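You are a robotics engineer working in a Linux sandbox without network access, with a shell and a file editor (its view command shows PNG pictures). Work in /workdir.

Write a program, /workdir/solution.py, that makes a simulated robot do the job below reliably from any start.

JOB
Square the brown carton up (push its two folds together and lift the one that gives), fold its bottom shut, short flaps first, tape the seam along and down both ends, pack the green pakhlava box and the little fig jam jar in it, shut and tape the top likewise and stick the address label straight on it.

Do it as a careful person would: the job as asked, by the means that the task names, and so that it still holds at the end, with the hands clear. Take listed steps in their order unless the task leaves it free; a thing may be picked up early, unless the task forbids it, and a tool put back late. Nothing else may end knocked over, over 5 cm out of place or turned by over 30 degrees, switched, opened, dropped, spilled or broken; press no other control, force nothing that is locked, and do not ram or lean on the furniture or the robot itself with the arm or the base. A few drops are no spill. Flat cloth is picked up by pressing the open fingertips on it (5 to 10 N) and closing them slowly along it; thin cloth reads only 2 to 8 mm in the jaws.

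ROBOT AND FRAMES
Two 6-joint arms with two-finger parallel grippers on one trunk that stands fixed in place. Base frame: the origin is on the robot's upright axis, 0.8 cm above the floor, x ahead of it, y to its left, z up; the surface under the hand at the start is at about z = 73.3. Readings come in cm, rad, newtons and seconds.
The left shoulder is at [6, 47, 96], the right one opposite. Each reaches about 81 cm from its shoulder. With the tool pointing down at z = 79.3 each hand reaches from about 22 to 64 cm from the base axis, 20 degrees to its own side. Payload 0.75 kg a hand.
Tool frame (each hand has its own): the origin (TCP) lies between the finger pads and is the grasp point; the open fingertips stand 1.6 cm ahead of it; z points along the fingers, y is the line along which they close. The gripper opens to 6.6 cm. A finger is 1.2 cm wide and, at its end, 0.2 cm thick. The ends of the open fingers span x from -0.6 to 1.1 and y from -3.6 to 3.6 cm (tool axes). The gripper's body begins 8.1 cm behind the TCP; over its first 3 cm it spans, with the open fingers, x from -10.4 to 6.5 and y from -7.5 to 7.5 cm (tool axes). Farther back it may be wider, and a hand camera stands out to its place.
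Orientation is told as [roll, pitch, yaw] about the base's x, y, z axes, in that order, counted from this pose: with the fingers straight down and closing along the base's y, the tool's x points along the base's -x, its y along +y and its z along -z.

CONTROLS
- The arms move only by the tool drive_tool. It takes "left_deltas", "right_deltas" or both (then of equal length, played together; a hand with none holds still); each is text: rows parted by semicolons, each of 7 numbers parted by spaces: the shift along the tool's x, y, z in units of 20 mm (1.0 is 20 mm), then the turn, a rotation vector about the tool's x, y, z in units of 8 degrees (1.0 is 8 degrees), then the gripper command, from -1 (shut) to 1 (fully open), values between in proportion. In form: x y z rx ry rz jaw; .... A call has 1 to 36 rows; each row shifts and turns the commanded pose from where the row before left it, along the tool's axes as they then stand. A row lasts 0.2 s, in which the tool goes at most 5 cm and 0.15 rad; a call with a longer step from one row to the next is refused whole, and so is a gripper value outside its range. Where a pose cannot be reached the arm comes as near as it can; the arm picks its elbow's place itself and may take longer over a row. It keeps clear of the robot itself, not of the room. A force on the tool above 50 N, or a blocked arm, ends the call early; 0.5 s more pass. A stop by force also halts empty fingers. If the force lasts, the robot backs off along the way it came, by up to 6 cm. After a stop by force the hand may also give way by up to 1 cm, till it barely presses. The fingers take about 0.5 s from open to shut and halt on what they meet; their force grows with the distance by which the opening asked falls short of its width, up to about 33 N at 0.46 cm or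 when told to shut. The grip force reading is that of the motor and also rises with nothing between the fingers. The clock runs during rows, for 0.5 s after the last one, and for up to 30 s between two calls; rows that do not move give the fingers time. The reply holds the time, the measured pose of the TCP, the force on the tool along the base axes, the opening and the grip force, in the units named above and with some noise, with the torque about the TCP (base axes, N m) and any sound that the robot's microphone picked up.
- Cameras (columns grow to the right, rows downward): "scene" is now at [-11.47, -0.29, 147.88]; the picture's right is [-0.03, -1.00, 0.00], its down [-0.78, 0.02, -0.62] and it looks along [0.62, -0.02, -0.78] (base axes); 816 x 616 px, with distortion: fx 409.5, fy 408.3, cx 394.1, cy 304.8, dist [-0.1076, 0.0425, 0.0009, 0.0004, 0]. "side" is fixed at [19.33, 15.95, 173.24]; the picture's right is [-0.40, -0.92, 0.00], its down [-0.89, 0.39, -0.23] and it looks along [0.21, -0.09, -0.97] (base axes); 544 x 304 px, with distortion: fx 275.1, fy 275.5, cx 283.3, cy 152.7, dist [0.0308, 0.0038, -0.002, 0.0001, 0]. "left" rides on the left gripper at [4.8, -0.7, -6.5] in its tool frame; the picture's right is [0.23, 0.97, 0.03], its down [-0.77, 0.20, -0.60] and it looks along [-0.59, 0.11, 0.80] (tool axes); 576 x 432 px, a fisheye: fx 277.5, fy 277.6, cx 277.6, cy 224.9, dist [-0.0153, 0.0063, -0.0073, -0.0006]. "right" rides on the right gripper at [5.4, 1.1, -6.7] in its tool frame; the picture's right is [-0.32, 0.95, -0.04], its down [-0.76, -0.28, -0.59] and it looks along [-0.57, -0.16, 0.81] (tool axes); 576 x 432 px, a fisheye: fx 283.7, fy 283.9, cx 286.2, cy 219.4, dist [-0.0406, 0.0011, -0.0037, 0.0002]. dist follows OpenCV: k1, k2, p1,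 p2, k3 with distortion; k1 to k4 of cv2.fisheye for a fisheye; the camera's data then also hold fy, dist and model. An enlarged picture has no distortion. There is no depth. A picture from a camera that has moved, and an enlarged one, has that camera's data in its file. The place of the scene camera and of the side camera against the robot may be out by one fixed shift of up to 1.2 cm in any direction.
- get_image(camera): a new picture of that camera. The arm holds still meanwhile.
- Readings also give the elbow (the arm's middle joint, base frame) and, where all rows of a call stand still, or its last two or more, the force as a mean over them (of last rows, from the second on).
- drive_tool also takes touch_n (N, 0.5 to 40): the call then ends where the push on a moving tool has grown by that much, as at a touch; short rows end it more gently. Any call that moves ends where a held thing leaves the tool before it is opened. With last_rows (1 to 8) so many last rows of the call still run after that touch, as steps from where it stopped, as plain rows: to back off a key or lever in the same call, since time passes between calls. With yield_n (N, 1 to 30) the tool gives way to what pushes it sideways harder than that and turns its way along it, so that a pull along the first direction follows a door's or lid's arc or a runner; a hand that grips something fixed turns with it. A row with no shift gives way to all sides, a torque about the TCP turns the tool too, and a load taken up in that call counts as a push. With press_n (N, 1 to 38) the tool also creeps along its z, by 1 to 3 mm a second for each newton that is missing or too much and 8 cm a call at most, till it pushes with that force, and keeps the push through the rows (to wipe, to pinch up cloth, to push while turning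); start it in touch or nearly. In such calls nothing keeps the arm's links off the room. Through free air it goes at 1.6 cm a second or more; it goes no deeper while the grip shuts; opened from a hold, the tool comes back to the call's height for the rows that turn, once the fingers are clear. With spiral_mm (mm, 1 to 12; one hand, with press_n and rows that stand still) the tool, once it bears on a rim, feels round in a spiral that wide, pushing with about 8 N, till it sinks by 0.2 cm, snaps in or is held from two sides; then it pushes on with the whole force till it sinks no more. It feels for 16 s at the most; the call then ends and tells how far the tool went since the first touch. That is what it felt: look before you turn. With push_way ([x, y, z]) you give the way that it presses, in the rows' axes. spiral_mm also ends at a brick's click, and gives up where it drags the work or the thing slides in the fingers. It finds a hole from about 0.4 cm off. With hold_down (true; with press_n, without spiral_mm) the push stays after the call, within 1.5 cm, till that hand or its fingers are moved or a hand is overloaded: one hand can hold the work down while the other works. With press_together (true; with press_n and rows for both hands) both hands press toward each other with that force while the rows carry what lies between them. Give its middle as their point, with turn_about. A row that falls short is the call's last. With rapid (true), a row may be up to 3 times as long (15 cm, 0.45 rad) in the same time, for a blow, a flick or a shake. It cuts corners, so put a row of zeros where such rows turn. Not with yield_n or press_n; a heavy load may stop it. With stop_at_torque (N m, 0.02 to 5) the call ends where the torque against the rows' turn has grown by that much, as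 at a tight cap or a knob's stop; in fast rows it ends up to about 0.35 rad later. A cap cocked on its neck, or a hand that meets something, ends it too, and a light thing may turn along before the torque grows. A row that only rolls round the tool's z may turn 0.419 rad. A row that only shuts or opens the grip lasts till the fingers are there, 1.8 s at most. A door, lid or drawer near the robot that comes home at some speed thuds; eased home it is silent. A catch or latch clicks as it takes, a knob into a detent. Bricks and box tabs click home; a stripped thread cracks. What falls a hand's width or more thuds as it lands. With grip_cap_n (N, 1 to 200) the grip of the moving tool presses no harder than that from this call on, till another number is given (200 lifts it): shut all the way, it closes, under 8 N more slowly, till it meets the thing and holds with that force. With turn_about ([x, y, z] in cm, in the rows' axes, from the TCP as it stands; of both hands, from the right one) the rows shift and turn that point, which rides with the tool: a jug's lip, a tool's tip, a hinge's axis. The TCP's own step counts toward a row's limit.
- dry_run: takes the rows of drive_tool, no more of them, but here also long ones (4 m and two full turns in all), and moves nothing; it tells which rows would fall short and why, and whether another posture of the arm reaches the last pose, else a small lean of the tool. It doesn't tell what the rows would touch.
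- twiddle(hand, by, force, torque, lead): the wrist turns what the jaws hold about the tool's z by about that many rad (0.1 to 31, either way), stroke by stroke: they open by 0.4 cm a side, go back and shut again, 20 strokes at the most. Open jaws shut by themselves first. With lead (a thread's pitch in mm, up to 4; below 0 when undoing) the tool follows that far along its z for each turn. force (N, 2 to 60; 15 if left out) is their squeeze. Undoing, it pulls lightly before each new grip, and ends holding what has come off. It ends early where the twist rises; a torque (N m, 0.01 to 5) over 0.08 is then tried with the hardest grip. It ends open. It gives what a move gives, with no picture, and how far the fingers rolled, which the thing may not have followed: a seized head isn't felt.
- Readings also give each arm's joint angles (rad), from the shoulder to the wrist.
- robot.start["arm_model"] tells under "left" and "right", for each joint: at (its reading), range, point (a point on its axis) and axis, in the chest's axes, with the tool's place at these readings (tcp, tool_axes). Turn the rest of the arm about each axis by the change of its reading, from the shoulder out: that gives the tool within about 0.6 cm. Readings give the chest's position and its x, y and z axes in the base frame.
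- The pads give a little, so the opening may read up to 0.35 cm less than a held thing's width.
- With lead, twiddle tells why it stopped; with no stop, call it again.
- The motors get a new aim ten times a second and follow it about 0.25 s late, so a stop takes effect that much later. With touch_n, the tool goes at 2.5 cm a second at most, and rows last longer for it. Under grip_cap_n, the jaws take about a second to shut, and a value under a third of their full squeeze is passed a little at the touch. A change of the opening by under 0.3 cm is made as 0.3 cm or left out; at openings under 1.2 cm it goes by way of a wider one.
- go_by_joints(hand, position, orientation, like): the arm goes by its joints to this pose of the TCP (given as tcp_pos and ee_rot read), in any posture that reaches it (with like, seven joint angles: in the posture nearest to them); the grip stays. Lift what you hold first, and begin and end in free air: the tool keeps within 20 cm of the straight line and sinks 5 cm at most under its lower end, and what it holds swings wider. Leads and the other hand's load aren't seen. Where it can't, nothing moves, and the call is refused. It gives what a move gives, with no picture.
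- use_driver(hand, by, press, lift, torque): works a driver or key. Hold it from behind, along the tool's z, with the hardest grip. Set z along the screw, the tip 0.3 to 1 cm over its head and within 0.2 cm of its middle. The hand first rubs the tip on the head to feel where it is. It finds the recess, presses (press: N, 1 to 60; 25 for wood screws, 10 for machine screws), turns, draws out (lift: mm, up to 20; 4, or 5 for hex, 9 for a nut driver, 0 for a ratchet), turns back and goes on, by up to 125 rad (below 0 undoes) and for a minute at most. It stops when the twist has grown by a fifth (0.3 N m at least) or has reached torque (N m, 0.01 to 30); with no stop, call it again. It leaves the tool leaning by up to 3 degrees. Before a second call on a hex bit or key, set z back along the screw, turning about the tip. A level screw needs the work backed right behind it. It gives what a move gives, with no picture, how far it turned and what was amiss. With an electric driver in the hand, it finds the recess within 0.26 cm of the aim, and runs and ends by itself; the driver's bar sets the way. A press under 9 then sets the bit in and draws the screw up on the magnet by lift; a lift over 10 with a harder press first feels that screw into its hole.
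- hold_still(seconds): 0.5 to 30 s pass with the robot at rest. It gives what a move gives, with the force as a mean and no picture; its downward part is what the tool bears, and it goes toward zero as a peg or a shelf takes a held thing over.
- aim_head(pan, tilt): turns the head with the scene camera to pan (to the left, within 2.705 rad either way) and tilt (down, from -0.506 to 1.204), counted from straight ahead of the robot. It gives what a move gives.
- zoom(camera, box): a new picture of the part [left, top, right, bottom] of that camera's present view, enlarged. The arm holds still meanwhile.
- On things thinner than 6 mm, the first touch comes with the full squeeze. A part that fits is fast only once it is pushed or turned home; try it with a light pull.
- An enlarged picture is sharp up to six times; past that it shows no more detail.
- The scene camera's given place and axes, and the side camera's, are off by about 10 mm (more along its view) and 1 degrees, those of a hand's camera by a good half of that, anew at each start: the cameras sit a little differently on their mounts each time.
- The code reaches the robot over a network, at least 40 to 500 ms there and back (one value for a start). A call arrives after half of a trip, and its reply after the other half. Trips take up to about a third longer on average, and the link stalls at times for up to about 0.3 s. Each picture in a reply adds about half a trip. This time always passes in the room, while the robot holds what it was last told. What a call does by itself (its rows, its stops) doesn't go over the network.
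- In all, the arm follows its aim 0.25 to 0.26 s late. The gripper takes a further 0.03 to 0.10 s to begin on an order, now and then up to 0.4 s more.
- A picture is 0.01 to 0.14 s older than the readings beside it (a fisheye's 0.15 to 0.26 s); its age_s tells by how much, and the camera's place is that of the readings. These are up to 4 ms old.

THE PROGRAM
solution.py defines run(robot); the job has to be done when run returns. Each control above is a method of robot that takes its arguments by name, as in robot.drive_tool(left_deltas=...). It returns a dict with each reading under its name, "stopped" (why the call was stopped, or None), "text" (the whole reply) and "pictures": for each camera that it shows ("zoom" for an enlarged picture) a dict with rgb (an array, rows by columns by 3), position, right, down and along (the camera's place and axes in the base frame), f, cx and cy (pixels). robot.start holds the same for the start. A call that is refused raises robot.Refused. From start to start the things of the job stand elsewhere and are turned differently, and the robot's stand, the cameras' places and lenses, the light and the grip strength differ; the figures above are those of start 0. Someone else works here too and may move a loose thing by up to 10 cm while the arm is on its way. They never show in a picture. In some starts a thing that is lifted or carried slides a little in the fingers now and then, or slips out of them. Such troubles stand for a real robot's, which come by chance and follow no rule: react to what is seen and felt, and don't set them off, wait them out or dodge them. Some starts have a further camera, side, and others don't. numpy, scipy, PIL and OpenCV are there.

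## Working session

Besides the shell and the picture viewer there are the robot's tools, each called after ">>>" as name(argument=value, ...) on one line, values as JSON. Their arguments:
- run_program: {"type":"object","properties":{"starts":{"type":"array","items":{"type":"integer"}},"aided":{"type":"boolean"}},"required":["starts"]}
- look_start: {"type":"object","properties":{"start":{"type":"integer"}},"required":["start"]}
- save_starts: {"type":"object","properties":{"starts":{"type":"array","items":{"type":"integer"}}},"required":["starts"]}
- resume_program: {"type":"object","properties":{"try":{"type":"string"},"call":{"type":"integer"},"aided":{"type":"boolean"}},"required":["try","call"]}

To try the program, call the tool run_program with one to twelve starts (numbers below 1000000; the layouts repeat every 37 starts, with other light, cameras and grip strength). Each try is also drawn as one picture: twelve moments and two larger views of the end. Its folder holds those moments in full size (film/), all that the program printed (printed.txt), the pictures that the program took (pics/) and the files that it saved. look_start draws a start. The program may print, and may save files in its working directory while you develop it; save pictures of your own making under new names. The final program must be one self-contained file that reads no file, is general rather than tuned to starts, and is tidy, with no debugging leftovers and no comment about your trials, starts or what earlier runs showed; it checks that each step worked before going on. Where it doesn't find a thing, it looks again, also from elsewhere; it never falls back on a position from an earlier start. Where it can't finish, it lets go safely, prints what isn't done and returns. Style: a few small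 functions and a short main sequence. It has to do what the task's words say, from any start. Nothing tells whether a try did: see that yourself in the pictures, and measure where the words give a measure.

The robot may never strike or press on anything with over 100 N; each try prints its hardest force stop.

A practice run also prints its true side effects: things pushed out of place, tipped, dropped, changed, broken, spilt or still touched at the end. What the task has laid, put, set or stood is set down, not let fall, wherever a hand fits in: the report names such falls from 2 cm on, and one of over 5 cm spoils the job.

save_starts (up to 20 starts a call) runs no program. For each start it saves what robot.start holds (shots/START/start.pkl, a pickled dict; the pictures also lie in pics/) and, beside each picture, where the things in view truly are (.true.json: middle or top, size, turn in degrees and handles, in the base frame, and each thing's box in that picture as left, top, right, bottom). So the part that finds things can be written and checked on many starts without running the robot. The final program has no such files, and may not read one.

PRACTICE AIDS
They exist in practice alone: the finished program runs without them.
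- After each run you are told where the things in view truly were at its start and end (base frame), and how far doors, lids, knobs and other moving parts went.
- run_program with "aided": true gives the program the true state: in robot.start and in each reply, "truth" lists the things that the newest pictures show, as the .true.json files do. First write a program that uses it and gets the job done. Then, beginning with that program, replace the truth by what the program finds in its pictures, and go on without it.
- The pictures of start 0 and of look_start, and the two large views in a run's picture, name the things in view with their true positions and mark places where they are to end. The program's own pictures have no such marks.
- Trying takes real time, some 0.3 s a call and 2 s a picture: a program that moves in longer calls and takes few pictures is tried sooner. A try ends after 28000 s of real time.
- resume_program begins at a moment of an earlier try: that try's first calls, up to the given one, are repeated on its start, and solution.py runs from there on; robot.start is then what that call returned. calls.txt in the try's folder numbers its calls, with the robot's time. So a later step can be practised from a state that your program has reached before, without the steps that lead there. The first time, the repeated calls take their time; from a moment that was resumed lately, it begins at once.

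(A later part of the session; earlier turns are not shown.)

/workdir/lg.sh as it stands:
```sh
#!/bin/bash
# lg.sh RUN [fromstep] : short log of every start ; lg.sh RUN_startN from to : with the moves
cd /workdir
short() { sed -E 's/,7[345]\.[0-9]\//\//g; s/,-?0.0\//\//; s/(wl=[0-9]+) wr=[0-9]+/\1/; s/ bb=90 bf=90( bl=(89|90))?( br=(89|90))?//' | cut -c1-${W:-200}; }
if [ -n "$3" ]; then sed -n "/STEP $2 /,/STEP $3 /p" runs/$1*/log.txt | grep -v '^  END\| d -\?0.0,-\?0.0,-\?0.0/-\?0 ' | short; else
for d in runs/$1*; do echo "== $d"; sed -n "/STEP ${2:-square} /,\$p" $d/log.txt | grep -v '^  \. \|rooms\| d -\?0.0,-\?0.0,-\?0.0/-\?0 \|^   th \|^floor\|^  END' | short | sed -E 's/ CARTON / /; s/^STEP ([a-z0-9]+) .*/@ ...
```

```bash
cd /workdir && cat src/c_things.py src/d_vision.py
```

```text
# ------------------------------------------------------------------ the things of the job

BOX, JAR, GUN, LABEL, CARTON = "green pakhlava box", "little fig jam jar", "red tape gun", "address label", "brown carton"
SIZES = {BOX: (12, 5.5, 3.35), JAR: (4.5, 4.5, 5), GUN: (30.7, 12.5, 5.8), LABEL: (7.6, 11.4, 0)}  # the jar's is its lid's width
LONG, SHORT, WALL, FLAP, CARD = 22, 15, 10.1, 7.7, 0.4  # the carton's inner sizes
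END, SIDE, FOLD = LONG / 2 + CARD, SHORT / 2 + CARD, (LONG + SHORT) / 2
BOTTOM_NEAR, BOTTOM_UP, TOP_NEAR, TOP_UP = range(1, 5)  # the carton's stances, a quarter turn apart
MIDDLE_HEIGHT = {BOTTOM_NEAR: SIDE, BOTTOM_UP: WALL / 2 + FLAP + 0.1, TOP_NEAR: SIDE, TOP_UP: WALL / 2 + 0.2}
BOTTOM, TOP = range(2)
SHORT_FLAPS, LONG_FLAPS = slice(0, 2), slice(2, 4)  # of an end's left, right, far and near flap
ROLLER = shift(14.15, -5.05, 2.9)  # in the frame of the gun as it lies, x from its handle forward
GUN_PARTS = [Block(shift(-8.9, -1.75), (13, 2.4, 4.7)), Block(shift(3.55, 0.65), (11, 7.5, 5.8)),
             Block(shift(3.55, 0.65), (7.5, 11, 5.8)), Block(shift(12, -3.5), (7, 6, 5.8))]
GUN_BALLS = np.array([(-13.5, -1.75, 2.9, 2.2), (-9.5, -1.75, 2.9, 2.2), (13.5, -4.3, 2.9, 2.9)]
                     + [(3.55 + 3 * cos(angle), 0.65 + 3 * sin(angle), 2.9, 2.9) for angle in range(0, 360, 60)])
# The red handle and hub, then the roll and the roller with the blade.
GUN_OUTLINE = [corners((12.7, 1.9, 3.2)) + (-8.95, -1.8, 1.3), drum(3.7, 5.3, 5.4) + (3.55, 0.65, 0),
               drum(5.5, 0.5, 5.3) + (3.55, 0.65, 0), np.vstack([drum(1.2, 0.5, 5.3) + (14.15, -5.05, 0), drum(0.1, 0.5, 5.3) + (12.5, -2.7, 0)])]
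FEEDER = Block(shift(0, 2.6, -7.5), (12, 11.8, 7.5))  # in the frame of the label
FEEDER_OUTLINE = corners((11.7, 10.8, 7.5)) + (0, 3, -7.5)


def carton_parts(stance, angle, flaps):
    """The corners of the carton's body and of each flap, from the table under its middle; angle is that between its walls."""
    lean, depth = SHORT / 2 * cos(angle), SHORT / 2 * sin(angle)
    middle = shift(z=depth + CARD if stance % 2 else MIDDLE_HEIGHT[stance]) @ spin(X, -90 * stance)
    walls = middle @ spot([-LONG / 2, LONG / 2, -lean, lean], [0, 0, depth, -depth], 0, [270 - angle, 90 - angle, 90, -90])
    sheets = np.array([corners((CARD, width, 1)) + (CARD / 2, 0, 0) for width in (SHORT, SHORT, LONG, LONG)])
    parts = [np.vstack(carried(walls, (sheets - (0, 0, 0.5)) * (1, 1, WALL)))]
    for end, angles in ((-1, flaps[BOTTOM, [0, 1, 3, 2]]), (1, flaps[TOP])):
        hinges = walls @ shift(z=end * (WALL / 2 - np.array([CARD, CARD, 0, 0]))) @ spin(Y, -end * angles)
        parts += list(carried(hinges, sheets * (1, 0.96, end * FLAP)))
    return parts


class Job:
    """The robot and all that is known of the work."""

    def __init__(self, robot):
        self.robot, self.arms = robot, Arms(robot)
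        self.table = 74  # to within a cm or two, until it is measured
        self.grey = self.edge = None  # the table's colour and near edge
        self.lens, self.mount = None, np.eye(4)  # the scene camera, and its true place against the stated one
        self.things, self.limits = {}, []
        self.carton, self.stance, self.angle, self.flaps = None, BOTTOM_NEAR, 2, np.zeros((2, 4))
        self.work_spot = self.pack_spot = self.gun_home = None
        self.failures = 0  # of the present step

    @property
    def rim(self):
        """The carton's frame at the upper edge of its walls."""
        return self.carton @ shift(z=MIDDLE_HEIGHT[self.stance] + WALL / 2)

    @property
    def flat(self):
        """The frame that the lying carton would have if it sank flat."""
        return self.carton @ shift(SHORT / 2 * (1 - cos(self.angle)))

    @property
    def upper_end(self):
        return TOP if self.stance == TOP_UP else BOTTOM

    @property
    def upper_flaps(self):
        return self.flaps[self.upper_end]

    def blocks(self, *names):
        found = []
        for name in names:
            if name == CARTON and self.carton is not None:
                extent = abs(np.vstack(carton_parts(self.stance, self.angle, self.flaps))).max(0)
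                found.append(Block(self.carton, extent * (2, 2, 1)))
            elif name in self.things:
                thing = self.things[name]
                parts = {GUN: GUN_PARTS, LABEL: [FEEDER, Block(shift(), thing.size)]}.get(name, [Block(shift(), thing.size)])
                found += [Block(thing.frame @ part.frame, part.size) for part in parts]
        return found

    def travel(self, ways):
        room = [Block(shift(), (300, 300, self.table)), PLATFORM, *BODY, *self.limits]
        self.arms.travel(ways, room + self.blocks(CARTON, *self.things))

    def park(self, *hands):
        self.travel({hand: Way(aim(42, 34 * SIDES[hand] - 4, self.table + 32, -20 * SIDES[hand], 45)) for hand in hands or HANDS})


# ------------------------------------------------------------------ pictures

Picture = namedtuple("Picture", "rgb frame focus centre grey")  # grey: the table's colour
# Colours: the least and the most hue, saturation and brightness, all against the table's.
BROWN, RED = ((20, 0.17, -1.3), (85, 0.62, 0.4)), ((-35, 0.5, -1.2), (30, 3, 0.7))
GREEN, YELLOW = ((110, 0.25, -1.7), (180, 3, 0.4)), ((63, 0.55, -1), (100, 3, 0.6))
DARK, WARM = ((-180, 0, -5), (180, 0.5, -0.38)), ((-35, 0.22, -1.2), (85, 3, 0.7))
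FINGER = np.array([(side * x, y, -depth) for depth, x, thickness in ((0, 0.5, 0.1), (0.3, 0.6, 0.11), (5.7, 2.4, 1.9))
                   for side in (-1, 1) for y in (0, thickness)])


def camera_frame(shot):
    return np.vstack([np.transpose([shot[key] for key in ("right", "down", "along", "position")]), [0, 0, 0, 1]])


def blur(image, sigma):
    return cv2.GaussianBlur(np.float32(image), (0, 0), sigma)


def look(job, point, half):
    """An enlarged picture from the scene camera, about 2 * half wide at the point."""
    lens, (x, y, depth) = job.lens, carried(inv(camera_frame(job.lens) @ job.mount), [point])[0]
    middle = np.array([x, y]) / depth * lens["f"] * (1 + lens["dist"][0] * (x * x + y * y) / depth ** 2)
    size = np.array(lens["rgb"].shape[1::-1]) - 1
    reach = np.minimum(half * lens["f"] / depth * np.array([1, 0.75]), size / 2)
    middle = np.clip(middle + (lens["cx"], lens["cy"]), reach, size - reach)
    shot = job.robot.zoom(camera="scene", box=[int(edge) for edge in (*middle - reach, *middle + reach)])["pictures"]["zoom"]
    return Picture(blur(shot["rgb"], 1), camera_frame(shot) @ job.mount, shot["f"], (shot["cx"], shot["cy"]), job.grey)


def look_at(job, name):
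    frame, size = job.blocks(CARTON)[0] if name == CARTON else job.things[name]
    return look(job, place(frame @ shift(z=size[Z] / 2)), 19 if max(size) < 20 else 32)


def overview(job):
    return look(job, (45, -10, job.table), 72)


def look_by_hand(job, hand):
    """An enlarged picture from a hand's camera, whose place is corrected by where the fingertips show."""
    arm, shot = job.arms[hand], job.robot.zoom(camera=hand, box=[96, 16, 480, 304])["pictures"]["zoom"]
    rgb, frame = blur(shot["rgb"], 1), arm.at @ TIPS_TO_TCP @ inv(arm.tcp(arm.measured)) @ camera_frame(shot)
    picture, errors = Picture(rgb, frame, shot["f"], (shot["cx"], shot["cy"]), table_colour(rgb)), []
    for tip, pixel in see_fingertips(picture, arm):
        known, ray = place(arm.at @ shift(*tip) - frame), rays(picture, pixel)
        errors.append(known - ray * (known @ ray) / (ray @ ray))
    return picture._replace(frame=shift(*np.mean(errors, 0)) @ frame) if errors else picture


def seen_from(frame, picture):
    return picture._replace(frame=inv(frame) @ picture.frame)


def project(picture, points):
    view = (np.asarray(points) - place(picture.frame)) @ picture.frame[:3, :3]
    return view[..., :2] / np.maximum(view[..., 2:], 1) * picture.focus + picture.centre


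def rays(picture, pixels):
    return np.insert((pixels - np.array(picture.centre)) / picture.focus, 2, 1, axis=-1) @ picture.frame[:3, :3].T


def level_with(picture, pixel, height):
    """The point at that height which the pixel shows."""
    ray = rays(picture, pixel)
    return place(picture.frame) + ray * (height - place(picture.frame)[Z]) / ray[Z]


def colours_at(picture, xs, ys, zs):
    pixels = np.clip(project(picture, np.column_stack(grid(xs, ys, zs))), 0, np.array(picture.rgb.shape[1::-1]) - 1)
    return picture.rgb[tuple(np.int32(pixels).T[::-1])]


def table_colour(colours):
    return np.median(colours[colours.min(-1) >= np.median(colours.min(-1))], 0)


def tints(picture):
    red, green, blue = np.moveaxis(np.log((picture.rgb + 4) / (picture.grey + 4)), -1, 0)
    return np.dstack([atan(green - blue, red - green), np.hypot(green - blue, red - green), np.max([red, green, blue], 0)])


def evidence(job, picture, colour):
    """1 where the picture shows the colour, -1 where it is plain, and near 0 where the colour could be hidden."""
    tint = tints(picture)
    plain = (tint[..., 1] < 0.17) * np.interp(tint[..., 2], [-0.9, -0.5], [0, 1])
    across = np.cross(place(job.edge - picture.frame), job.edge[:3, Y])
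    over_table = rays(picture, np.dstack(np.indices(plain.shape)[::-1])) @ across > 0
    return np.float32(np.where(cv2.inRange(tint, *np.array(colour)) * over_table, 1, -np.maximum(plain, 0.1)))


def silhouette(picture, parts, holes=()):
    """Where the picture would show these convex parts."""
    canvas = np.zeros(picture.rgb.shape[:2], np.float32)
    for i, part in enumerate([*parts, *holes]):
        cv2.fillConvexPoly(canvas, cv2.convexHull(np.int32(project(picture, part) * 16)), float(i < len(parts)), shift=4)
    return canvas


def match(image, shape, pixel, offset, size, sigma, reach):
    """How far the shape's outline around the pixel is shifted in the image, and its contrast there."""
    edges = cv2.getRectSubPix(blur(shape, sigma) - blur(shape, 2 * sigma), (size, size), pixel.tolist())
    edges *= np.outer(np.hanning(size), np.hanning(size)) ** 0.5
    edges /= np.where(edges > 0, edges[edges > 0].sum(), -edges[edges < 0].sum()) + 1e-3
    contrast = cv2.matchTemplate(cv2.getRectSubPix(image, (size + 2 * reach,) * 2, (pixel + offset).tolist()), edges, cv2.TM_CCORR)
    return offset + np.subtract(cv2.minMaxLoc(contrast)[3], reach), contrast.max()


def best_fit(signs, shape_for, spans):
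    """The changes, each within its span, with which the shape best covers the evidence."""
    def cost(shares):
        return 100 * shares @ shares - np.sum(shape_for(*shares * spans) * signs)

    return spans * differential_evolution(cost, [(-1, 1)] * len(spans), x0=np.zeros(len(spans)), popsize=6, maxiter=40,
                                          recombination=0.9, tol=0, polish=False, seed=0).x


def see_fingertips(picture, arm):
    """Each open fingertip that shows clearly: its place in the hand and its pixel."""
    dark = -np.log(np.clip(picture.rgb.max(2), 60, 130))
    fingers = silhouette(seen_from(arm.at, picture), [(FINGER + (0, arm.opening / 2, 0)) * (1, side, 1) for side in (-1, 1)])
    rough, _ = match(dark, fingers, project(picture, place(arm.at)), 0, 341, 4, 170)
    for tip in np.array([(0, side * (arm.opening / 2 + 0.05), 0) for side in (-1, 1)]):
        pixel = project(picture, place(arm.at @ shift(*tip)))
        offset, contrast = match(dark, fingers, pixel, rough, 51, 1, 22)
        if contrast > 0.25:
            yield tip, pixel + offset


# ------------------------------------------------------------------ finding things

# outline: gives the parts that have the thing's colour, and the holes in them, for values near one of the guesses
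Model = namedtuple("Model", "name frame outline guesses spans")
# The colour that tells a thing (the label by its feeder), how far to either side its turn is sought, and the least contrast.
LOOKS = {CARTON: (BROWN, 45, 0.7), GUN: (RED, 180, 0.85), BOX: (GREEN, 90, 1), JAR: (YELLOW, 0, 1), LABEL: (DARK, 60, 1)}


def carton_model(job, stance):
    def outline(angle, *upper_flaps):
        flaps = job.flaps.copy()
        flaps[job.upper_end] = upper_flaps
        return carton_parts(stance, max(angle, 2), flaps), []

    angles = range(2, 120, 22) if stance == BOTTOM_NEAR else [job.angle]
    spans = [15 * (job.flaps[BOTTOM].min() < 30)] + [0 if stance % 2 else 14] * 4
    return Model(CARTON, job.carton, outline, [(angle, *job.upper_flaps) for angle in angles], spans)


def thing_model(job, name, leeway):
    def outline(width, height):
        size = job.things[name].size * (width, width, height)
        if name == LABEL:
            return [FEEDER_OUTLINE], [corners(size)]
        return {GUN: GUN_OUTLINE[:2], BOX: [corners(size)], JAR: [drum(0.5, 0.79, 1.12) * size[X]]}[name], []

    return Model(name, job.things[name].frame, outline, [(1, 1)], [leeway, leeway * (name == BOX)])


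def locate(job, picture, model):
    """Seeks a thing all over the picture. Returns the contrast along its outline, its frame and the outline's values."""
    def shape(frame, values):
        return silhouette(seen_from(frame, picture), *model.outline(*values))

    def at_pixel(turn, values):
        middle = np.vstack(model.outline(*values)[0]).mean(0)
        height = job.table + middle[Z] + FEEDER.size[Z] * (model.name == LABEL)
        return spot(*level_with(picture, pixel, height), yaw_of(model.frame) + turn) @ shift(*-middle), values

    def changed(x, y, yaw, *changes):
        return rough[0] @ spot(x, y, 0, yaw), np.add(rough[1], changes)

    colour, turns, _ = LOOKS[model.name]
    signs, pixel = evidence(job, picture, colour), np.array(picture.rgb.shape[1::-1]) / 2
    options = [(turn, values) for turn in range(-turns, turns + 1, 15) for values in model.guesses]
    for reach in (380, 50):
        scale = picture.focus / max(norm(place(at_pixel(*options[0])[0] - picture.frame)), 10)
        found = [(*match(signs, shape(*at_pixel(*option)), pixel, 0, 701, 0.6 * scale, reach), option) for option in options]
        offset, _, option = max(found, key=lambda result: result[1])
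        pixel = pixel + offset
    rough = at_pixel(*option)
    frame, values = changed(*best_fit(signs, lambda *changes: shape(*changed(*changes)), [1.5, 1.5, min(turns, 14), *model.spans]))
    return match(signs, shape(frame, values), pixel, 0, 901, 0.2 * scale, 0)[1], frame, values


def views(job, model):
    """Pictures in which to seek a thing: as the arms stand, with the arms out of the way, and from a hand above it."""
    hand = LEFT if place(model.frame)[Y] > 0 else RIGHT
    yield look_at(job, model.name)
    if model.name in (BOX, JAR) and norm(place(job.arms[hand].at - model.frame)) < 20:
        yield look_by_hand(job, hand)
    job.park()
    yield overview(job)
    job.travel({hand: Way(spot(*place(model.frame), -25 * SIDES[hand]) @ aim(-9, 0, 20, 0, 90), WIDE_OPEN)})
    yield look_by_hand(job, hand)


def find(job, name, leeway=0):
    """Takes note of where the thing now is and returns its frame; leeway is how much its size may be out by."""
    model = carton_model(job, job.stance) if name == CARTON else thing_model(job, name, leeway)
    for picture in views(job, model):
        contrast, frame, values = locate(job, picture, model)
        if contrast > LOOKS[name][2]:
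            if name == CARTON:
                job.carton, job.angle = frame, max(values[0], 2)
            else:
                job.things[name] = Block(frame, job.things[name].size * values[[0, 0, 1]])
            return frame
    raise Trouble(f"the {name} is not to be seen")


def find_stance(job, *stances):
    picture = look_at(job, CARTON)
    job.stance = max(stances, key=lambda stance: locate(job, picture, carton_model(job, stance))[0])
    find(job, CARTON)


def find_table(job):
    """Takes note of the table's colour and its near edge."""
    def edge(x, yaw):
        return spot(26 + x, -5, job.table, yaw)

    def top(x, yaw):
        return silhouette(picture, [[*carried(edge(x, yaw), [(0, -45, 0), (0, 45, 0)]), (50, -50, job.table), (50, 40, job.table)]])

    picture = overview(job)
    job.grey = table_colour(colours_at(picture, np.arange(33, 67), np.arange(-60, 50), job.table))
    job.edge = edge(*best_fit(np.sign(tints(picture._replace(grey=job.grey))[..., 2] + 0.45), top, [11, 12]))


def find_gun_in_hand(job):
    """Takes note of how the gun has slid and drooped between the pads."""
    def slid(x, z, droop):
        return arm.at @ shift(x, 0, z - 1.5) @ spin(Y, droop) @ shift(z=1.5) @ inv(arm.load.grip)

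    def shape(*changes):
        return silhouette(seen_from(slid(*changes), picture), GUN_OUTLINE)

    arm = job.arms[RIGHT]
    picture = look(job, place(slid(0, 0, 0)), 23)
    arm.load = arm.load._replace(grip=inv(slid(*best_fit(evidence(job, picture, WARM), shape, [2.5, 2.5, 30]))) @ arm.at)


# ------------------------------------------------------------------ checking the work


def confirm_flaps(job, which, angle):
    """Takes note of the angle that upper flaps were bent to, unless one of them still shows where it stood."""
    before = job.flaps.copy()
    job.upper_flaps[which] = angle
    find(job, CARTON)
    picture = look_at(job, CARTON)
    signs, picture = evidence(job, picture, BROWN), seen_from(job.carton, picture)
    covered = silhouette(picture, carton_parts(job.stance, job.angle, job.flaps))
    for part in carton_parts(job.stance, job.angle, before):
        if np.sum(signs[silhouette(picture, [part]) > covered] - 0.5) > 400:
            job.flaps = before
            raise Trouble("a flap did not stay as it was bent")


def is_packed(job, name):
    job.park()
    find(job, CARTON)
    picture = look_at(job, CARTON)
    opening = silhouette(seen_from(job.rim, picture), [corners((LONG, SHORT, 0))])
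    return blur(opening * evidence(job, picture, LOOKS[name][0]) > 0, 10).max() > 0.45


def shows_tape(picture, xs, zs):
    """Whether the seam's line is redder there than the card to either side of it."""
    near, middle, far = (np.log(np.median(colours_at(picture, xs, y + np.linspace(-0.8, 0.8, 9), zs), 0) + 4) for y in (-4.8, 0, 4.8))
    return (middle - (near + far) / 2) @ (2, -1, 0) > 0.08


def check_tape(job):
    """The scene camera sees the seam and the left end wall, the right hand's camera the right one."""
    job.park(LEFT)
    find(job, CARTON)
    scene = seen_from(job.rim, look_at(job, CARTON))
    job.travel({RIGHT: Way(job.rim @ aim(END + 7, -5, 1, 130, 22, -90), WIDE_OPEN)})
    if not all(shows_tape(scene, (x - 1, x, x + 1), 0.2) for x in (-8, 0, 8)):
        raise Trouble("the tape does not cover the seam")
    ends = {-END: scene, END: seen_from(job.rim, look_by_hand(job, RIGHT))}
    if not all(shows_tape(picture, x, (z - 0.3, z, z + 0.3)) for x, picture in ends.items() for z in (-1.5, -3)):
        raise Trouble("the tape does not run down both ends")


def check_label(job, seat):
    def shape(x, y, yaw):
        return silhouette(seen_from(seat @ spot(x, y, 0, yaw), picture), [corners(SIZES[LABEL])])

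    find(job, CARTON)
    picture = seen_from(job.rim, look_at(job, CARTON))
    card = np.median(colours_at(picture, range(-8, 9), (-4.5, -5.5), 0), 0)
    white = np.sign(picture.rgb - 1.3 * card)[..., 2] * silhouette(picture, [corners((2 * END, 2 * SIDE, CARD))])
    x, y, yaw = best_fit(white, shape, [4, 4, 30])
    if np.average(white, weights=shape(x, y, yaw)) < 0.4:
        raise Trouble("the label does not lie on the carton")
    if abs(yaw) > 8:
        raise Trouble("the label is askew")
```

```bash
cd /workdir && sed -n 122,160p src/a_geometry.py; cat src/z_dev.py; cat sm.sh; cat ed.py
```

```text
# ------------------------------------------------------------------ the arms' build

HANDS = LEFT, RIGHT = "left", "right"
SIDES = {LEFT: 1, RIGHT: -1}
SHOULDER = {LEFT: shift(6, 47, 96), RIGHT: shift(6, -47, 96)}
JOINT_SIGNS = {LEFT: np.array([-1, 1, 1, -1, 1, -1]), RIGHT: np.ones(6)}
LOWEST, HIGHEST = np.array([[-165, -95, 40, -166, -97, -166], [165, 62, 168, 166, 118, 166]])
STRIDE = 8  # the most that a joint turns in one row
UPPER_ARM, ELBOW_OFFSET, FOREARM = 30, 5.955, 30
WRIST_TO_TIPS, TIPS_TO_TCP = shift(0.35, 0, 21.52), shift(-0.35, 0, -1.55)
STIFFNESS = np.radians([70, 265, 227, 78, 45, 10.4])  # N m for each degree
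SAG = np.array([0, 0.15, 0.155, 0.57, 0.29, 0])  # degrees for each N m of weight
FRICTION = np.array([0.115, 0.17, 0.17, 0.115, 0.23, 0.14])
LOAD_FRICTION = np.array([0, 0.08, 0.08, 0.23, 0, 0])
PLATFORM = Block(shift(-12), (60, 140, 83.3))
BODY = [Block(shift(6, 47), (20, 20, 100)), Block(shift(6, -47), (20, 20, 100)), Block(shift(-18), (20, 30, 160))]
HAND_BALLS = np.array(
    [(x, y, -10, 1.3) for x in (-1.2, 0.6) for y in (-6.2, -3.7, -1.2, 1.2, 3.7, 6.2)]
    + [(5, 0, -9.6, 1.1), (-8.5, 0, -13.6, 2.9), (-1.3, 0, -13, 2.9), (-0.3, 0, -17, 3), (-0.3, 0, -21.5, 3.4)])


def hand_balls(jaw):
    fingers = [(0, side * (jaw / 2 + 0.2 * radius), -depth, radius)
               for side in (-1, 1) for depth, radius in ((0.5, 0.5), (2, 1), (4, 1.7), (6.5, 2.4))]
    return np.vstack([fingers, HAND_BALLS])


def links(hand, joints):
    """The frames of the elbow, the wrist and the fingertips."""
    q = np.moveaxis(joints, -1, 0)
    elbow = SHOULDER[hand] @ spin(Z, q[0]) @ spin(Y, q[1]) @ shift(ELBOW_OFFSET, 0, UPPER_ARM)
    wrist = elbow @ spin(Y, q[2]) @ shift(z=FOREARM)
    return elbow, wrist, wrist @ spin(Z, q[3]) @ spin(Y, q[4]) @ spin(Z, q[5]) @ WRIST_TO_TIPS


def postures(hand, pose):
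    """Both sets of joint angles for a pose, and the room that each has to spare, roughly in cm."""


# ======================= DEV HOOK =======================
import pickle, traceback, time
np.set_printoptions(precision=1, suppress=True, linewidth=200)
_LOG = open('log.txt', 'w'); _REC = open('rec.pkl', 'wb'); _N = [CALL0, 0.0, '']
NAMES = 'ready survey room square t1 bshort bfar bnear blong btape t2 t3 slide spread box jar back tshort tfar tnear tlong ttape label'.split()
def log(*a): print(*a, file=_LOG, flush=True)
def F(v, n=1): return ','.join('%.*f' % (n, x) for x in v)
def FF(T): return F(place(T)) + '/%.0f' % yaw_of(T)
class Spy:
    def __init__(s, r): s.r = r; s.start = r.start; s.Refused = r.Refused; s.truth = {}
    def __getattr__(s, name):
        def f(**k):
            r = getattr(s.r, name)(**k); _N[0] += 1; _N[1] = r.get('clock', _N[1]); s.last = r
            if r.get('pictures') and name == 'zoom': s.truth = {t['name']: t for t in r.get('truth', [])}; s.pic = r['pictures']['zoom']; s.cam = k['camera']
            return r
        return f
_call = Arms.call
def call(self, control, **k):
    try: _call(self, control, **k)
    finally:
        r = self.robot.last
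        who = [f for f in traceback.extract_stack() if f.name not in ('call', 'spy', 'play', 'glide', 'move', 'run', '<lambda>', 'wait', 'attempt', 'sweep')][-1]
        hs = [h for h in HANDS if h + '_deltas' in k or k.get('hand') == h]
        extra = [l for l in r['text'].split('\n') if not l.startswith(('clock', 'left_', 'right_', 'left joints', 'right joints', 'chest', 'head', 'stops so'))]
        log('  .', _N[0], '%s:%d' % (who.name, who.lineno), *['%s e=%s r%.0f F=%s w%.1f' % (h[0], F(place(self[h].at - self[h].pose)), norm(difference(self[h].at, self[h].pose)[3:]), F(r.get(h + '_ft_force', []), 0), self[h].opening) for h in hs], *([] if FAKE else extra))
        a = self[RIGHT]
        if who.name == 'roll': log('    roller', F(place(inv(JOB.rim) @ a.at @ a.nose)), 'q', F(a.measured, 0))
        if who.name == 'open_to': log('    chord', '%.2f' % norm(place(a.at @ shift(y=-a.opening / 2) - self[LEFT].at @ shift(-0.5))))
        if _N[2] in OPT.get('trace', '').split(','):
            look_at(JOB, CARTON); record(JOB, 'trace')
            if CARTON in JOB.robot.truth: log('     ', _N[0], FF(inv(JOB.carton) @ true_carton(JOB)), true_text(JOB))
Arms.call = call
def true_carton(job):
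    T = job.robot.truth; c = T.get(CARTON)
    if not c: return None
    st = job.stance; yaw = wrap(c['yaw'] + 70, 180) - 70
    th = [t['now'] for n, t in T.items() if n.endswith(('left wall', 'right wall'))] + [180 - t['now'] for n, t in T.items() if n.endswith('back wall')] + [88]
    return spot(*c['centre'][:2], job.table, yaw) @ shift(7.5 * cos(th[0]), {2: 7.7, 4: -7.7}.get(st, 0))
def true_text(job):
    T = job.robot.truth; c = T.get(CARTON)
    if not c: return ''
    dz = c['centre'][2] - job.table - [.2, .2, 12.7, 15.6, 5.3][job.stance]; dt = c.get('tilt', 0) - [0, 0, 90, 180, 90][job.stance]
    return ('dz%.1f tilt %s ' % (dz, dt) if abs(dz) > .55 or abs(dt) > 1 else '') + ' '.join(sorted(''.join(w[0] for w in n.split()[2:4])[::-1] + '=%d' % t['now'] for n, t in T.items() if abs(t.get('now', 0)) > 2.5 and 'back wall' not in n))
def record(job, kind, **extra):
    if FAKE: return
    cv2.imwrite('v%03d.jpg' % _N[0], np.ascontiguousarray(job.robot.pic['rgb'][..., ::-1]), [cv2.IMWRITE_JPEG_QUALITY, 96, cv2.IMWRITE_JPEG_SAMPLING_FACTOR, cv2.IMWRITE_JPEG_SAMPLING_FACTOR_444])
    pickle.dump(dict(n=_N[0], kind=kind, cam=job.robot.cam, step=_N[2], pic={k: v for k, v in job.robot.pic.items() if k != 'rgb'}, truth=job.robot.truth, state=snapshot(job), **extra), _REC); _REC.flush()
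def plain(v):
    if isinstance(v, Block): return ('B', v.frame, v.size)
    if isinstance(v, Load): return ('L', [plain(x) for x in v])
    if isinstance(v, dict): return {k: plain(x) for k, x in v.items() if k != 'rgb'}
    if isinstance(v, list): return [plain(x) for x in v]
    return v
def rich(v):
    if isinstance(v, tuple) and len(v) == 2 and isinstance(v[0], str): return Load(*rich(v[1]))
    if isinstance(v, tuple) and len(v) == 3 and isinstance(v[0], str): return Block(*v[1:])
    if isinstance(v, dict): return {k: rich(x) for k, x in v.items()}
    if isinstance(v, list): return [rich(x) for x in v]
    return v
def snapshot(job): return plain(dict(job={k: v for k, v in vars(job).items() if k not in ('robot', 'arms')}, arms={h: vars(a) for h, a in job.arms.items()}))
def wrapped(name, after):
    inner = globals()[name]
    def f(*a):
        out = inner(*a)
        try: after(out, *a)
        except Exception as e: log('hook error', name, repr(e))
        return out
    globals()[name] = f
def _located(out, job, picture, model):
    q, f, v = out; record(job, model.name, frame=picture.frame, grey=picture.grey, result=out); t = job.robot.truth.get(model.name)
    T = None if not t else true_carton(job) if model.name == CARTON else spot(*t['centre'], t['yaw'])
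    log(' ', _N[0], 'SEE', model.name.split()[-1], job.robot.cam[0], 'q%.2f' % q, FF(f), 'd', FF(inv(model.frame) @ f), 'v', F(v[:1] if model.name == CARTON else v * 100, 0), *(['err', F(place(f - T)[:2]) + '/%.1f' % wrap(yaw_of(f) - yaw_of(T), 180), true_text(job) if model.name == CARTON else ''] if t else []))
wrapped('locate', _located)
def _gun(out, job):
    a = job.arms[RIGHT]; record(job, 'held ' + GUN); log('  gun: grip', F(place(a.load.grip)), 'dip %.0f' % atan(-a.load.grip[2, 2], a.load.grip[0, 2]))
wrapped('find_gun_in_hand', _gun)
def _tape(out, picture, xs, zs):
    c = [np.log(np.median(colours_at(picture, xs, y + np.linspace(-0.8, 0.8, 9), zs), 0) + 4) for y in (-4.8, 0, 4.8)]; d = c[1] - (c[0] + c[2]) / 2
    if np.size(xs) == 1 and zs[1] > -2: record(JOB, 'tape', frame=JOB.rim @ picture.frame)
    log('  TAPE %.0f' % np.mean(xs), '%.2f' % (d @ (2, -1, 0)), F(d * 100, 0), out)
wrapped('shows_tape', _tape)
def _packed(out, job, name): record(job, 'packed ' + name); log('  PACKED', out)
wrapped('is_packed', _packed)
wrapped('calibrate', lambda out, job: log('CAL cam', F(difference(job.mount, np.eye(4)), 2), *[F(a.zeros, 2) for a in job.arms.values()]))
wrapped('choose_spots', lambda out, job: log('  work', FF(job.work_spot), 'pack', FF(job.pack_spot), 'edge', FF(job.edge), 'table %.2f' % job.table, *[F(job.things[n].size) for n in (BOX, JAR)]))
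wrapped('roomiest', lambda i, *rooms: log('  rooms', traceback.extract_stack()[-3].name, i, F(np.array(rooms)[:, i])))
wrapped('best_fit', lambda out, signs, shape, spans: spans == [4, 4, 30] and log('  LABEL', F(out), '%.2f' % np.average(signs, weights=shape(*out))))
_back = back_off
def back_off(job):
    import sys
    log('RETRY', sys.exc_info()[1]); _back(job)
if FAKE:
    def find(job, name, leeway=0):
        look_at(job, name)
        if name == CARTON:
            if job.angle < 9: job.carton = true_carton(job)
            return job.carton
        if _N[2] == 'survey':
            t = job.robot.truth[name]; job.things[name] = Block(spot(*t['centre'][:2], job.table + 7.5 * (name == LABEL), t['yaw']), np.array(t['size']) * ((.83, .83, 1) if name == JAR else 1))
        return job.things[name].frame
    def find_table(job): look(job, (45, 0, 74), 9); job.table = job.robot.truth[CARTON]['foot_top_z'][0]; job.edge = spot(np.clip(place(true_carton(job))[0] - 13, 21, 31.5), -5, job.table, 0)
    def see_fingertips(picture, arm): return [(t, project(picture, place(arm.at @ shift(*t)))) for t in np.array([(0, 3, 0), (0, -3, 0)])]
    _feel = feel_table
    def feel_table(job):
        t = job.table
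        with suppress(Trouble): _feel(job)
        job.table = t
        rise(job, 10, LEFT)
    def find_gun_in_hand(job): job.arms[RIGHT].load = job.arms[RIGHT].load._replace(grip=aim(-2.9, -1.75, 1, 0, 60, 180))
    def confirm_flaps(job, which, angle): job.upper_flaps[which] = angle
    def is_packed(job, name): job.park(); return True
    find_stance = check_label = shows_tape = lambda *a: True
def run(robot):
    global JOB
    spy = Spy(robot)
    if RESUME: spy.start = spy.hold_still(seconds=0.5)
    JOB = job = Job(spy); first = 0
    if RESUME:
        s = rich(pickle.loads(RESUME)); vars(job).update(s['job']); first = NAMES.index(FROM)
        job.lens['rgb'] = np.zeros((616, 816, 3), np.uint8)
        for h in HANDS: vars(job.arms[h]).update(s['arms'][h]); job.arms[h].read(spy.start)
    try:
        for name, (_, *step) in list(zip(NAMES, STEPS, strict=True))[first:]:
            _N[2] = name; log('STEP', name, _N[0], 't=%.0f' % _N[1]); pickle.dump((_N[0], snapshot(job)), open('at_%s.pkl' % name, 'wb'))
            if name == UNTIL: break
            attempt(job, *step)
        log('DONE', _N[0], 't=%.0f' % _N[1])
    except Exception as e:
        log('FAILED', _N[2], repr(e), [(f.name, f.lineno) for f in traceback.extract_tb(e.__traceback__)[1:]])
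        if isinstance(e, Trouble): give_up(job)
    if not FAKE and job.carton is not None:
        look_at(job, CARTON); record(job, 'end')
#!/bin/bash
cd /workdir; python3 dev/sm.py "$@"
"""helper: from ed import sub; sub(file, old, new)"""
import glob
def sub(old,new,f=None):
    fs=[x for x in (glob.glob('/workdir/src/*.py') if f is None else [f]) if old in open(x).read()]
    assert len(fs)==1 and open(fs[0]).read().count(old)==1,(fs,old[:70])
    s=open(fs[0]).read(); open(fs[0],'w').write(s.replace(old,new))
def fun(name,new):
    """replace a top-level function"""
    import re
    for f in sorted(glob.glob('/workdir/src/[a-y]_*.py')):
        s=open(f).read(); m=re.search(r'^def %s\(.*?(?=^\S|\Z)'%name,s,re.S|re.M)
        if m: open(f,'w').write(s[:m.start()]+(new.strip('\n')+'\n\n\n' if new.strip() else '')+s[m.end():]); return
    raise KeyError(name)
```

```bash
cd /workdir && ls runs | tail -12; for r in runs/078* runs/079* runs/080*; do echo $r; head -c 600 $r/log.txt; done; cat build.py; W=170 ./lg.sh 077_start15 64 84
```

```text
076_start12
076_start3
076_start5
076_start8
077_start12
077_start13
077_start15
077_start17
077_start19
078_start13
079_start13
080_start13
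runs/078_start13
clock: 421.7
left_tcp_pos: [42.99, -1.35, 95.25]
left_ee_rot: [-0.097, -0.915, -1.651]
left_ft_force: [0.9, -0.2, 23.9]
left_mean force: [0.71, -0.86, 23.19]
left_wrist_torque: [-0.06, -0.23, 0.12]
left_gripper_width: 0.0
left_grasp_force: 25.6
left_joint angles: [0.684, 0.663, 0.0, 1.199, 0.976, 1.016, -1.449]
left_elbow: [23.91, 32.4, 115.98]
right_tcp_pos: [21.81, 9.71, 100.32]
right_ee_rot: [-1.424, -0.449, 1.944]
right_ft_force: [-3.6, 6.3, 1.4]
right_mean force: [-3.57, 6.67, 1.17]
right_wrist_torque: [0.51, 0.49, -0.09]
right_gripper_width: 2.16
right_grasp_force: 33.0
right_joint angleruns/079_start13
  . 2 roll:1613 r e=0.1,-0.0,-1.1 r1 F=-3,15,-8 w2.2
    roller -13.4,-0.2,-4.3 q 91,35,84,-92,68,53
  . 5 roll:1613 r e=0.2,-0.2,-1.6 r1 F=-3,6,-11 w2.2
    roller -13.4,-0.3,-4.2 q 91,34,84,-91,67,52
  . 8 roll:1613 r e=0.6,-0.4,-1.9 r2 F=-3,5,-11 w2.2
    roller -13.1,-0.3,-3.9 q 91,34,84,-90,67,52
  . 11 roll:1613 r e=0.6,-0.3,-1.8 r2 F=-3,5,-12 w2.2
    roller -13.1,-0.2,-3.1 q 91,33,83,-90,67,51
  . 14 roll:1613 r e=0.6,-0.3,-1.9 r2 F=-2,5,-12 w2.2
    roller -13.1,-0.2,-2.6 q 91,33,83,-89,67,50
  . 17 roll:1613 r e=0.3,-0.1,-1.1 r2 F=-3,5,0 w2.2
    roller -13.0,-0.0,-4.9 q 91,36,85,-93runs/080_start13
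  . 2 roll:1613 r e=0.6,-0.2,-1.9 r2 F=-3,6,-12 w2.2
    roller -13.2,-0.2,-2.2 q 91,33,82,-89,68,49
  . 5 roll:1613 r e=0.7,-0.2,-2.0 r2 F=-2,5,-12 w2.2
    roller -13.1,-0.2,-1.7 q 91,32,81,-89,68,48
  . 8 roll:1613 r e=0.7,-0.3,-1.9 r2 F=-2,6,-12 w2.2
    roller -13.1,-0.3,-1.2 q 91,32,81,-88,68,47
  . 11 roll:1613 r e=0.9,-0.3,-1.5 r3 F=-2,2,-9 w2.2
    roller -12.3,-0.1,0.6 q 90,31,81,-88,68,43
  . 14 roll:1613 r e=1.7,-0.6,-1.5 r4 F=1,2,-10 w2.2
    roller -11.3,0.1,1.3 q 90,31,81,-88,68,41
  . 17 roll:1613 r e=1.8,-0.7,-0.3 r12 F=-0,3,6 w2.2 heard: rip, rip
    roller -10.0,0.5,-0.4 q 9"""build.py [final] | [fake] [until=STEP] [from=RUN:STEP]"""
import sys,glob,pickle
a=dict((x.split('=')+[''])[:2] for x in sys.argv[1:])
src=''.join(open(f).read() for f in sorted(glob.glob('/workdir/src/[a-y]_*.py')))
if 'final' not in a:
    res,frm,n=None,None,0
    if 'from' in a:
        run,frm=a['from'].split(':'); d=glob.glob(f'/workdir/runs/{run}*')[0]; n,s=pickle.load(open(f'{d}/at_{frm}.pkl','rb')); res=pickle.dumps(s); print('resume',d.split('/')[-1],'call',n)
    src+=f"\nFAKE={'fake' in a}; UNTIL={a.get('until')!r}; FROM={frm!r}; CALL0={n}; OPT={a!r}\nRESUME={res!r}\n"+open('/workdir/src/z_dev.py').read()+(open('/workdir/'+a['x']).read() if 'x' in a else '')
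open('/tmp/fake_solution.py' if 'fake' in a else '/workdir/solution.py','w').write(src)
```

```bash
cd /workdir && cat lg.sh; W=170 ./lg.sh 077_start15 square t1 | head -40; cp -r src src_077
```

```text
#!/bin/bash
# lg.sh RUN [fromstep] : short log of every start ; lg.sh RUN_startN from to : with the moves
cd /workdir
short() { sed -E 's/,7[345]\.[0-9]\//\//g; s/,-?0.0\//\//; s/(wl=[0-9]+) wr=[0-9]+/\1/; s/ bb=90 bf=90( bl=(89|90))?( br=(89|90))?//' | cut -c1-${W:-200}; }
if [ -n "$3" ]; then sed -n "/STEP $2 /,/STEP $3 /p" runs/$1*/log.txt | grep -v '^  END\| d -\?0.0,-\?0.0,-\?0.0/-\?0 ' | short; else
for d in runs/$1*; do echo "== $d"; sed -n "/STEP ${2:-square} /,\$p" $d/log.txt | grep -v '^  \. \|rooms\| d -\?0.0,-\?0.0,-\?0.0/-\?0 \|^   th \|^floor\|^  END' | short | sed -E 's/ CARTON / /; s/^STEP ([a-z0-9]+) .*/@\1/' | tr '\n' ';' | sed 's/@/\n/g; s/;  */; /g'; echo; done; fi
STEP square 65 t=150
  66 SEE carton s q1.80 46.3,-16.7/-78 d -0.3,-0.0/0 v 2 err -0.1,-0.3/-0.7 
  67 SEE carton s q1.80 46.4,-16.6/-78 d -0.0,0.1/-0 v 0 err -0.0,-0.2/-0.8 
  . 68 travel:388 l e=0.0,-0.0,0.2 r0 F=-6,6,2 w0.0 r e=-0.1,0.2,0.0 r0 F=-9,0,0 w3.5
  . 70 square_up:1058 l e=-0.1,0.2,0.0 r1 F=-1,3,14 w0.0 r e=-0.3,0.1,0.1 r0 F=-10,-3,16 w3.4
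  rooms best_drift 0 2.9,3.6,7.0,6.6
  . 71 square_up:1061 r e=0.0,-0.1,0.1 r0 F=11,0,-5 w3.5
  . 72 open_to:1048 l e=-0.1,0.0,-0.1 r0 F=3,2,3 w0.0 r e=-0.3,0.3,-0.0 r0 F=10,-6,-6 w3.6
    chord 36.76
  . 73 open_to:1048 l e=0.2,-0.0,-0.0 r1 F=-2,15,-1 w0.0 r e=-0.5,0.3,0.1 r1 F=10,-13,-5 w3.7
    chord 36.67
  . 74 open_to:1048 l e=0.2,-0.0,-0.0 r1 F=-2,14,-1 w0.0 r e=-0.5,0.2,0.1 r1 F=12,-13,-6 w3.7
    chord 36.64
  . 75 open_to:1048 l e=0.2,-0.1,-0.0 r1 F=2,9,-3 w0.0 r e=-0.5,0.2,0.2 r1 F=2,-14,-1 w3.6
    chord 35.87
  . 76 open_to:1048 l e=-0.2,0.1,-0.5 r1 F=6,-5,-6 w3.0 r e=0.0,-0.1,0.0 r1 F=-5,-4,15 w3.4
    chord 26.99
  . 77 square_up:1075 l e=-0.1,-0.0,-0.1 r0 F=7,-6,-3 w3.0
  . 78 square_up:1076 r e=0.1,-0.4,0.2 r0 F=-10,-9,12 w3.5
  . 79 square_up:1077
  . 80 square_up:1078 r e=-0.1,0.2,0.1 r0 F=11,4,-4 w3.5
  . 81 rise:951 r e=-0.1,-0.0,-0.1 r0 F=0,1,-4 w3.5
  82 SEE carton s q0.75 47.2,-14.5/-76 d 5.6,1.3/2 v 95 err 0.9,1.5/1.4 dz2.2 tilt 12 wl=97
STEP t1 82 t=221
```

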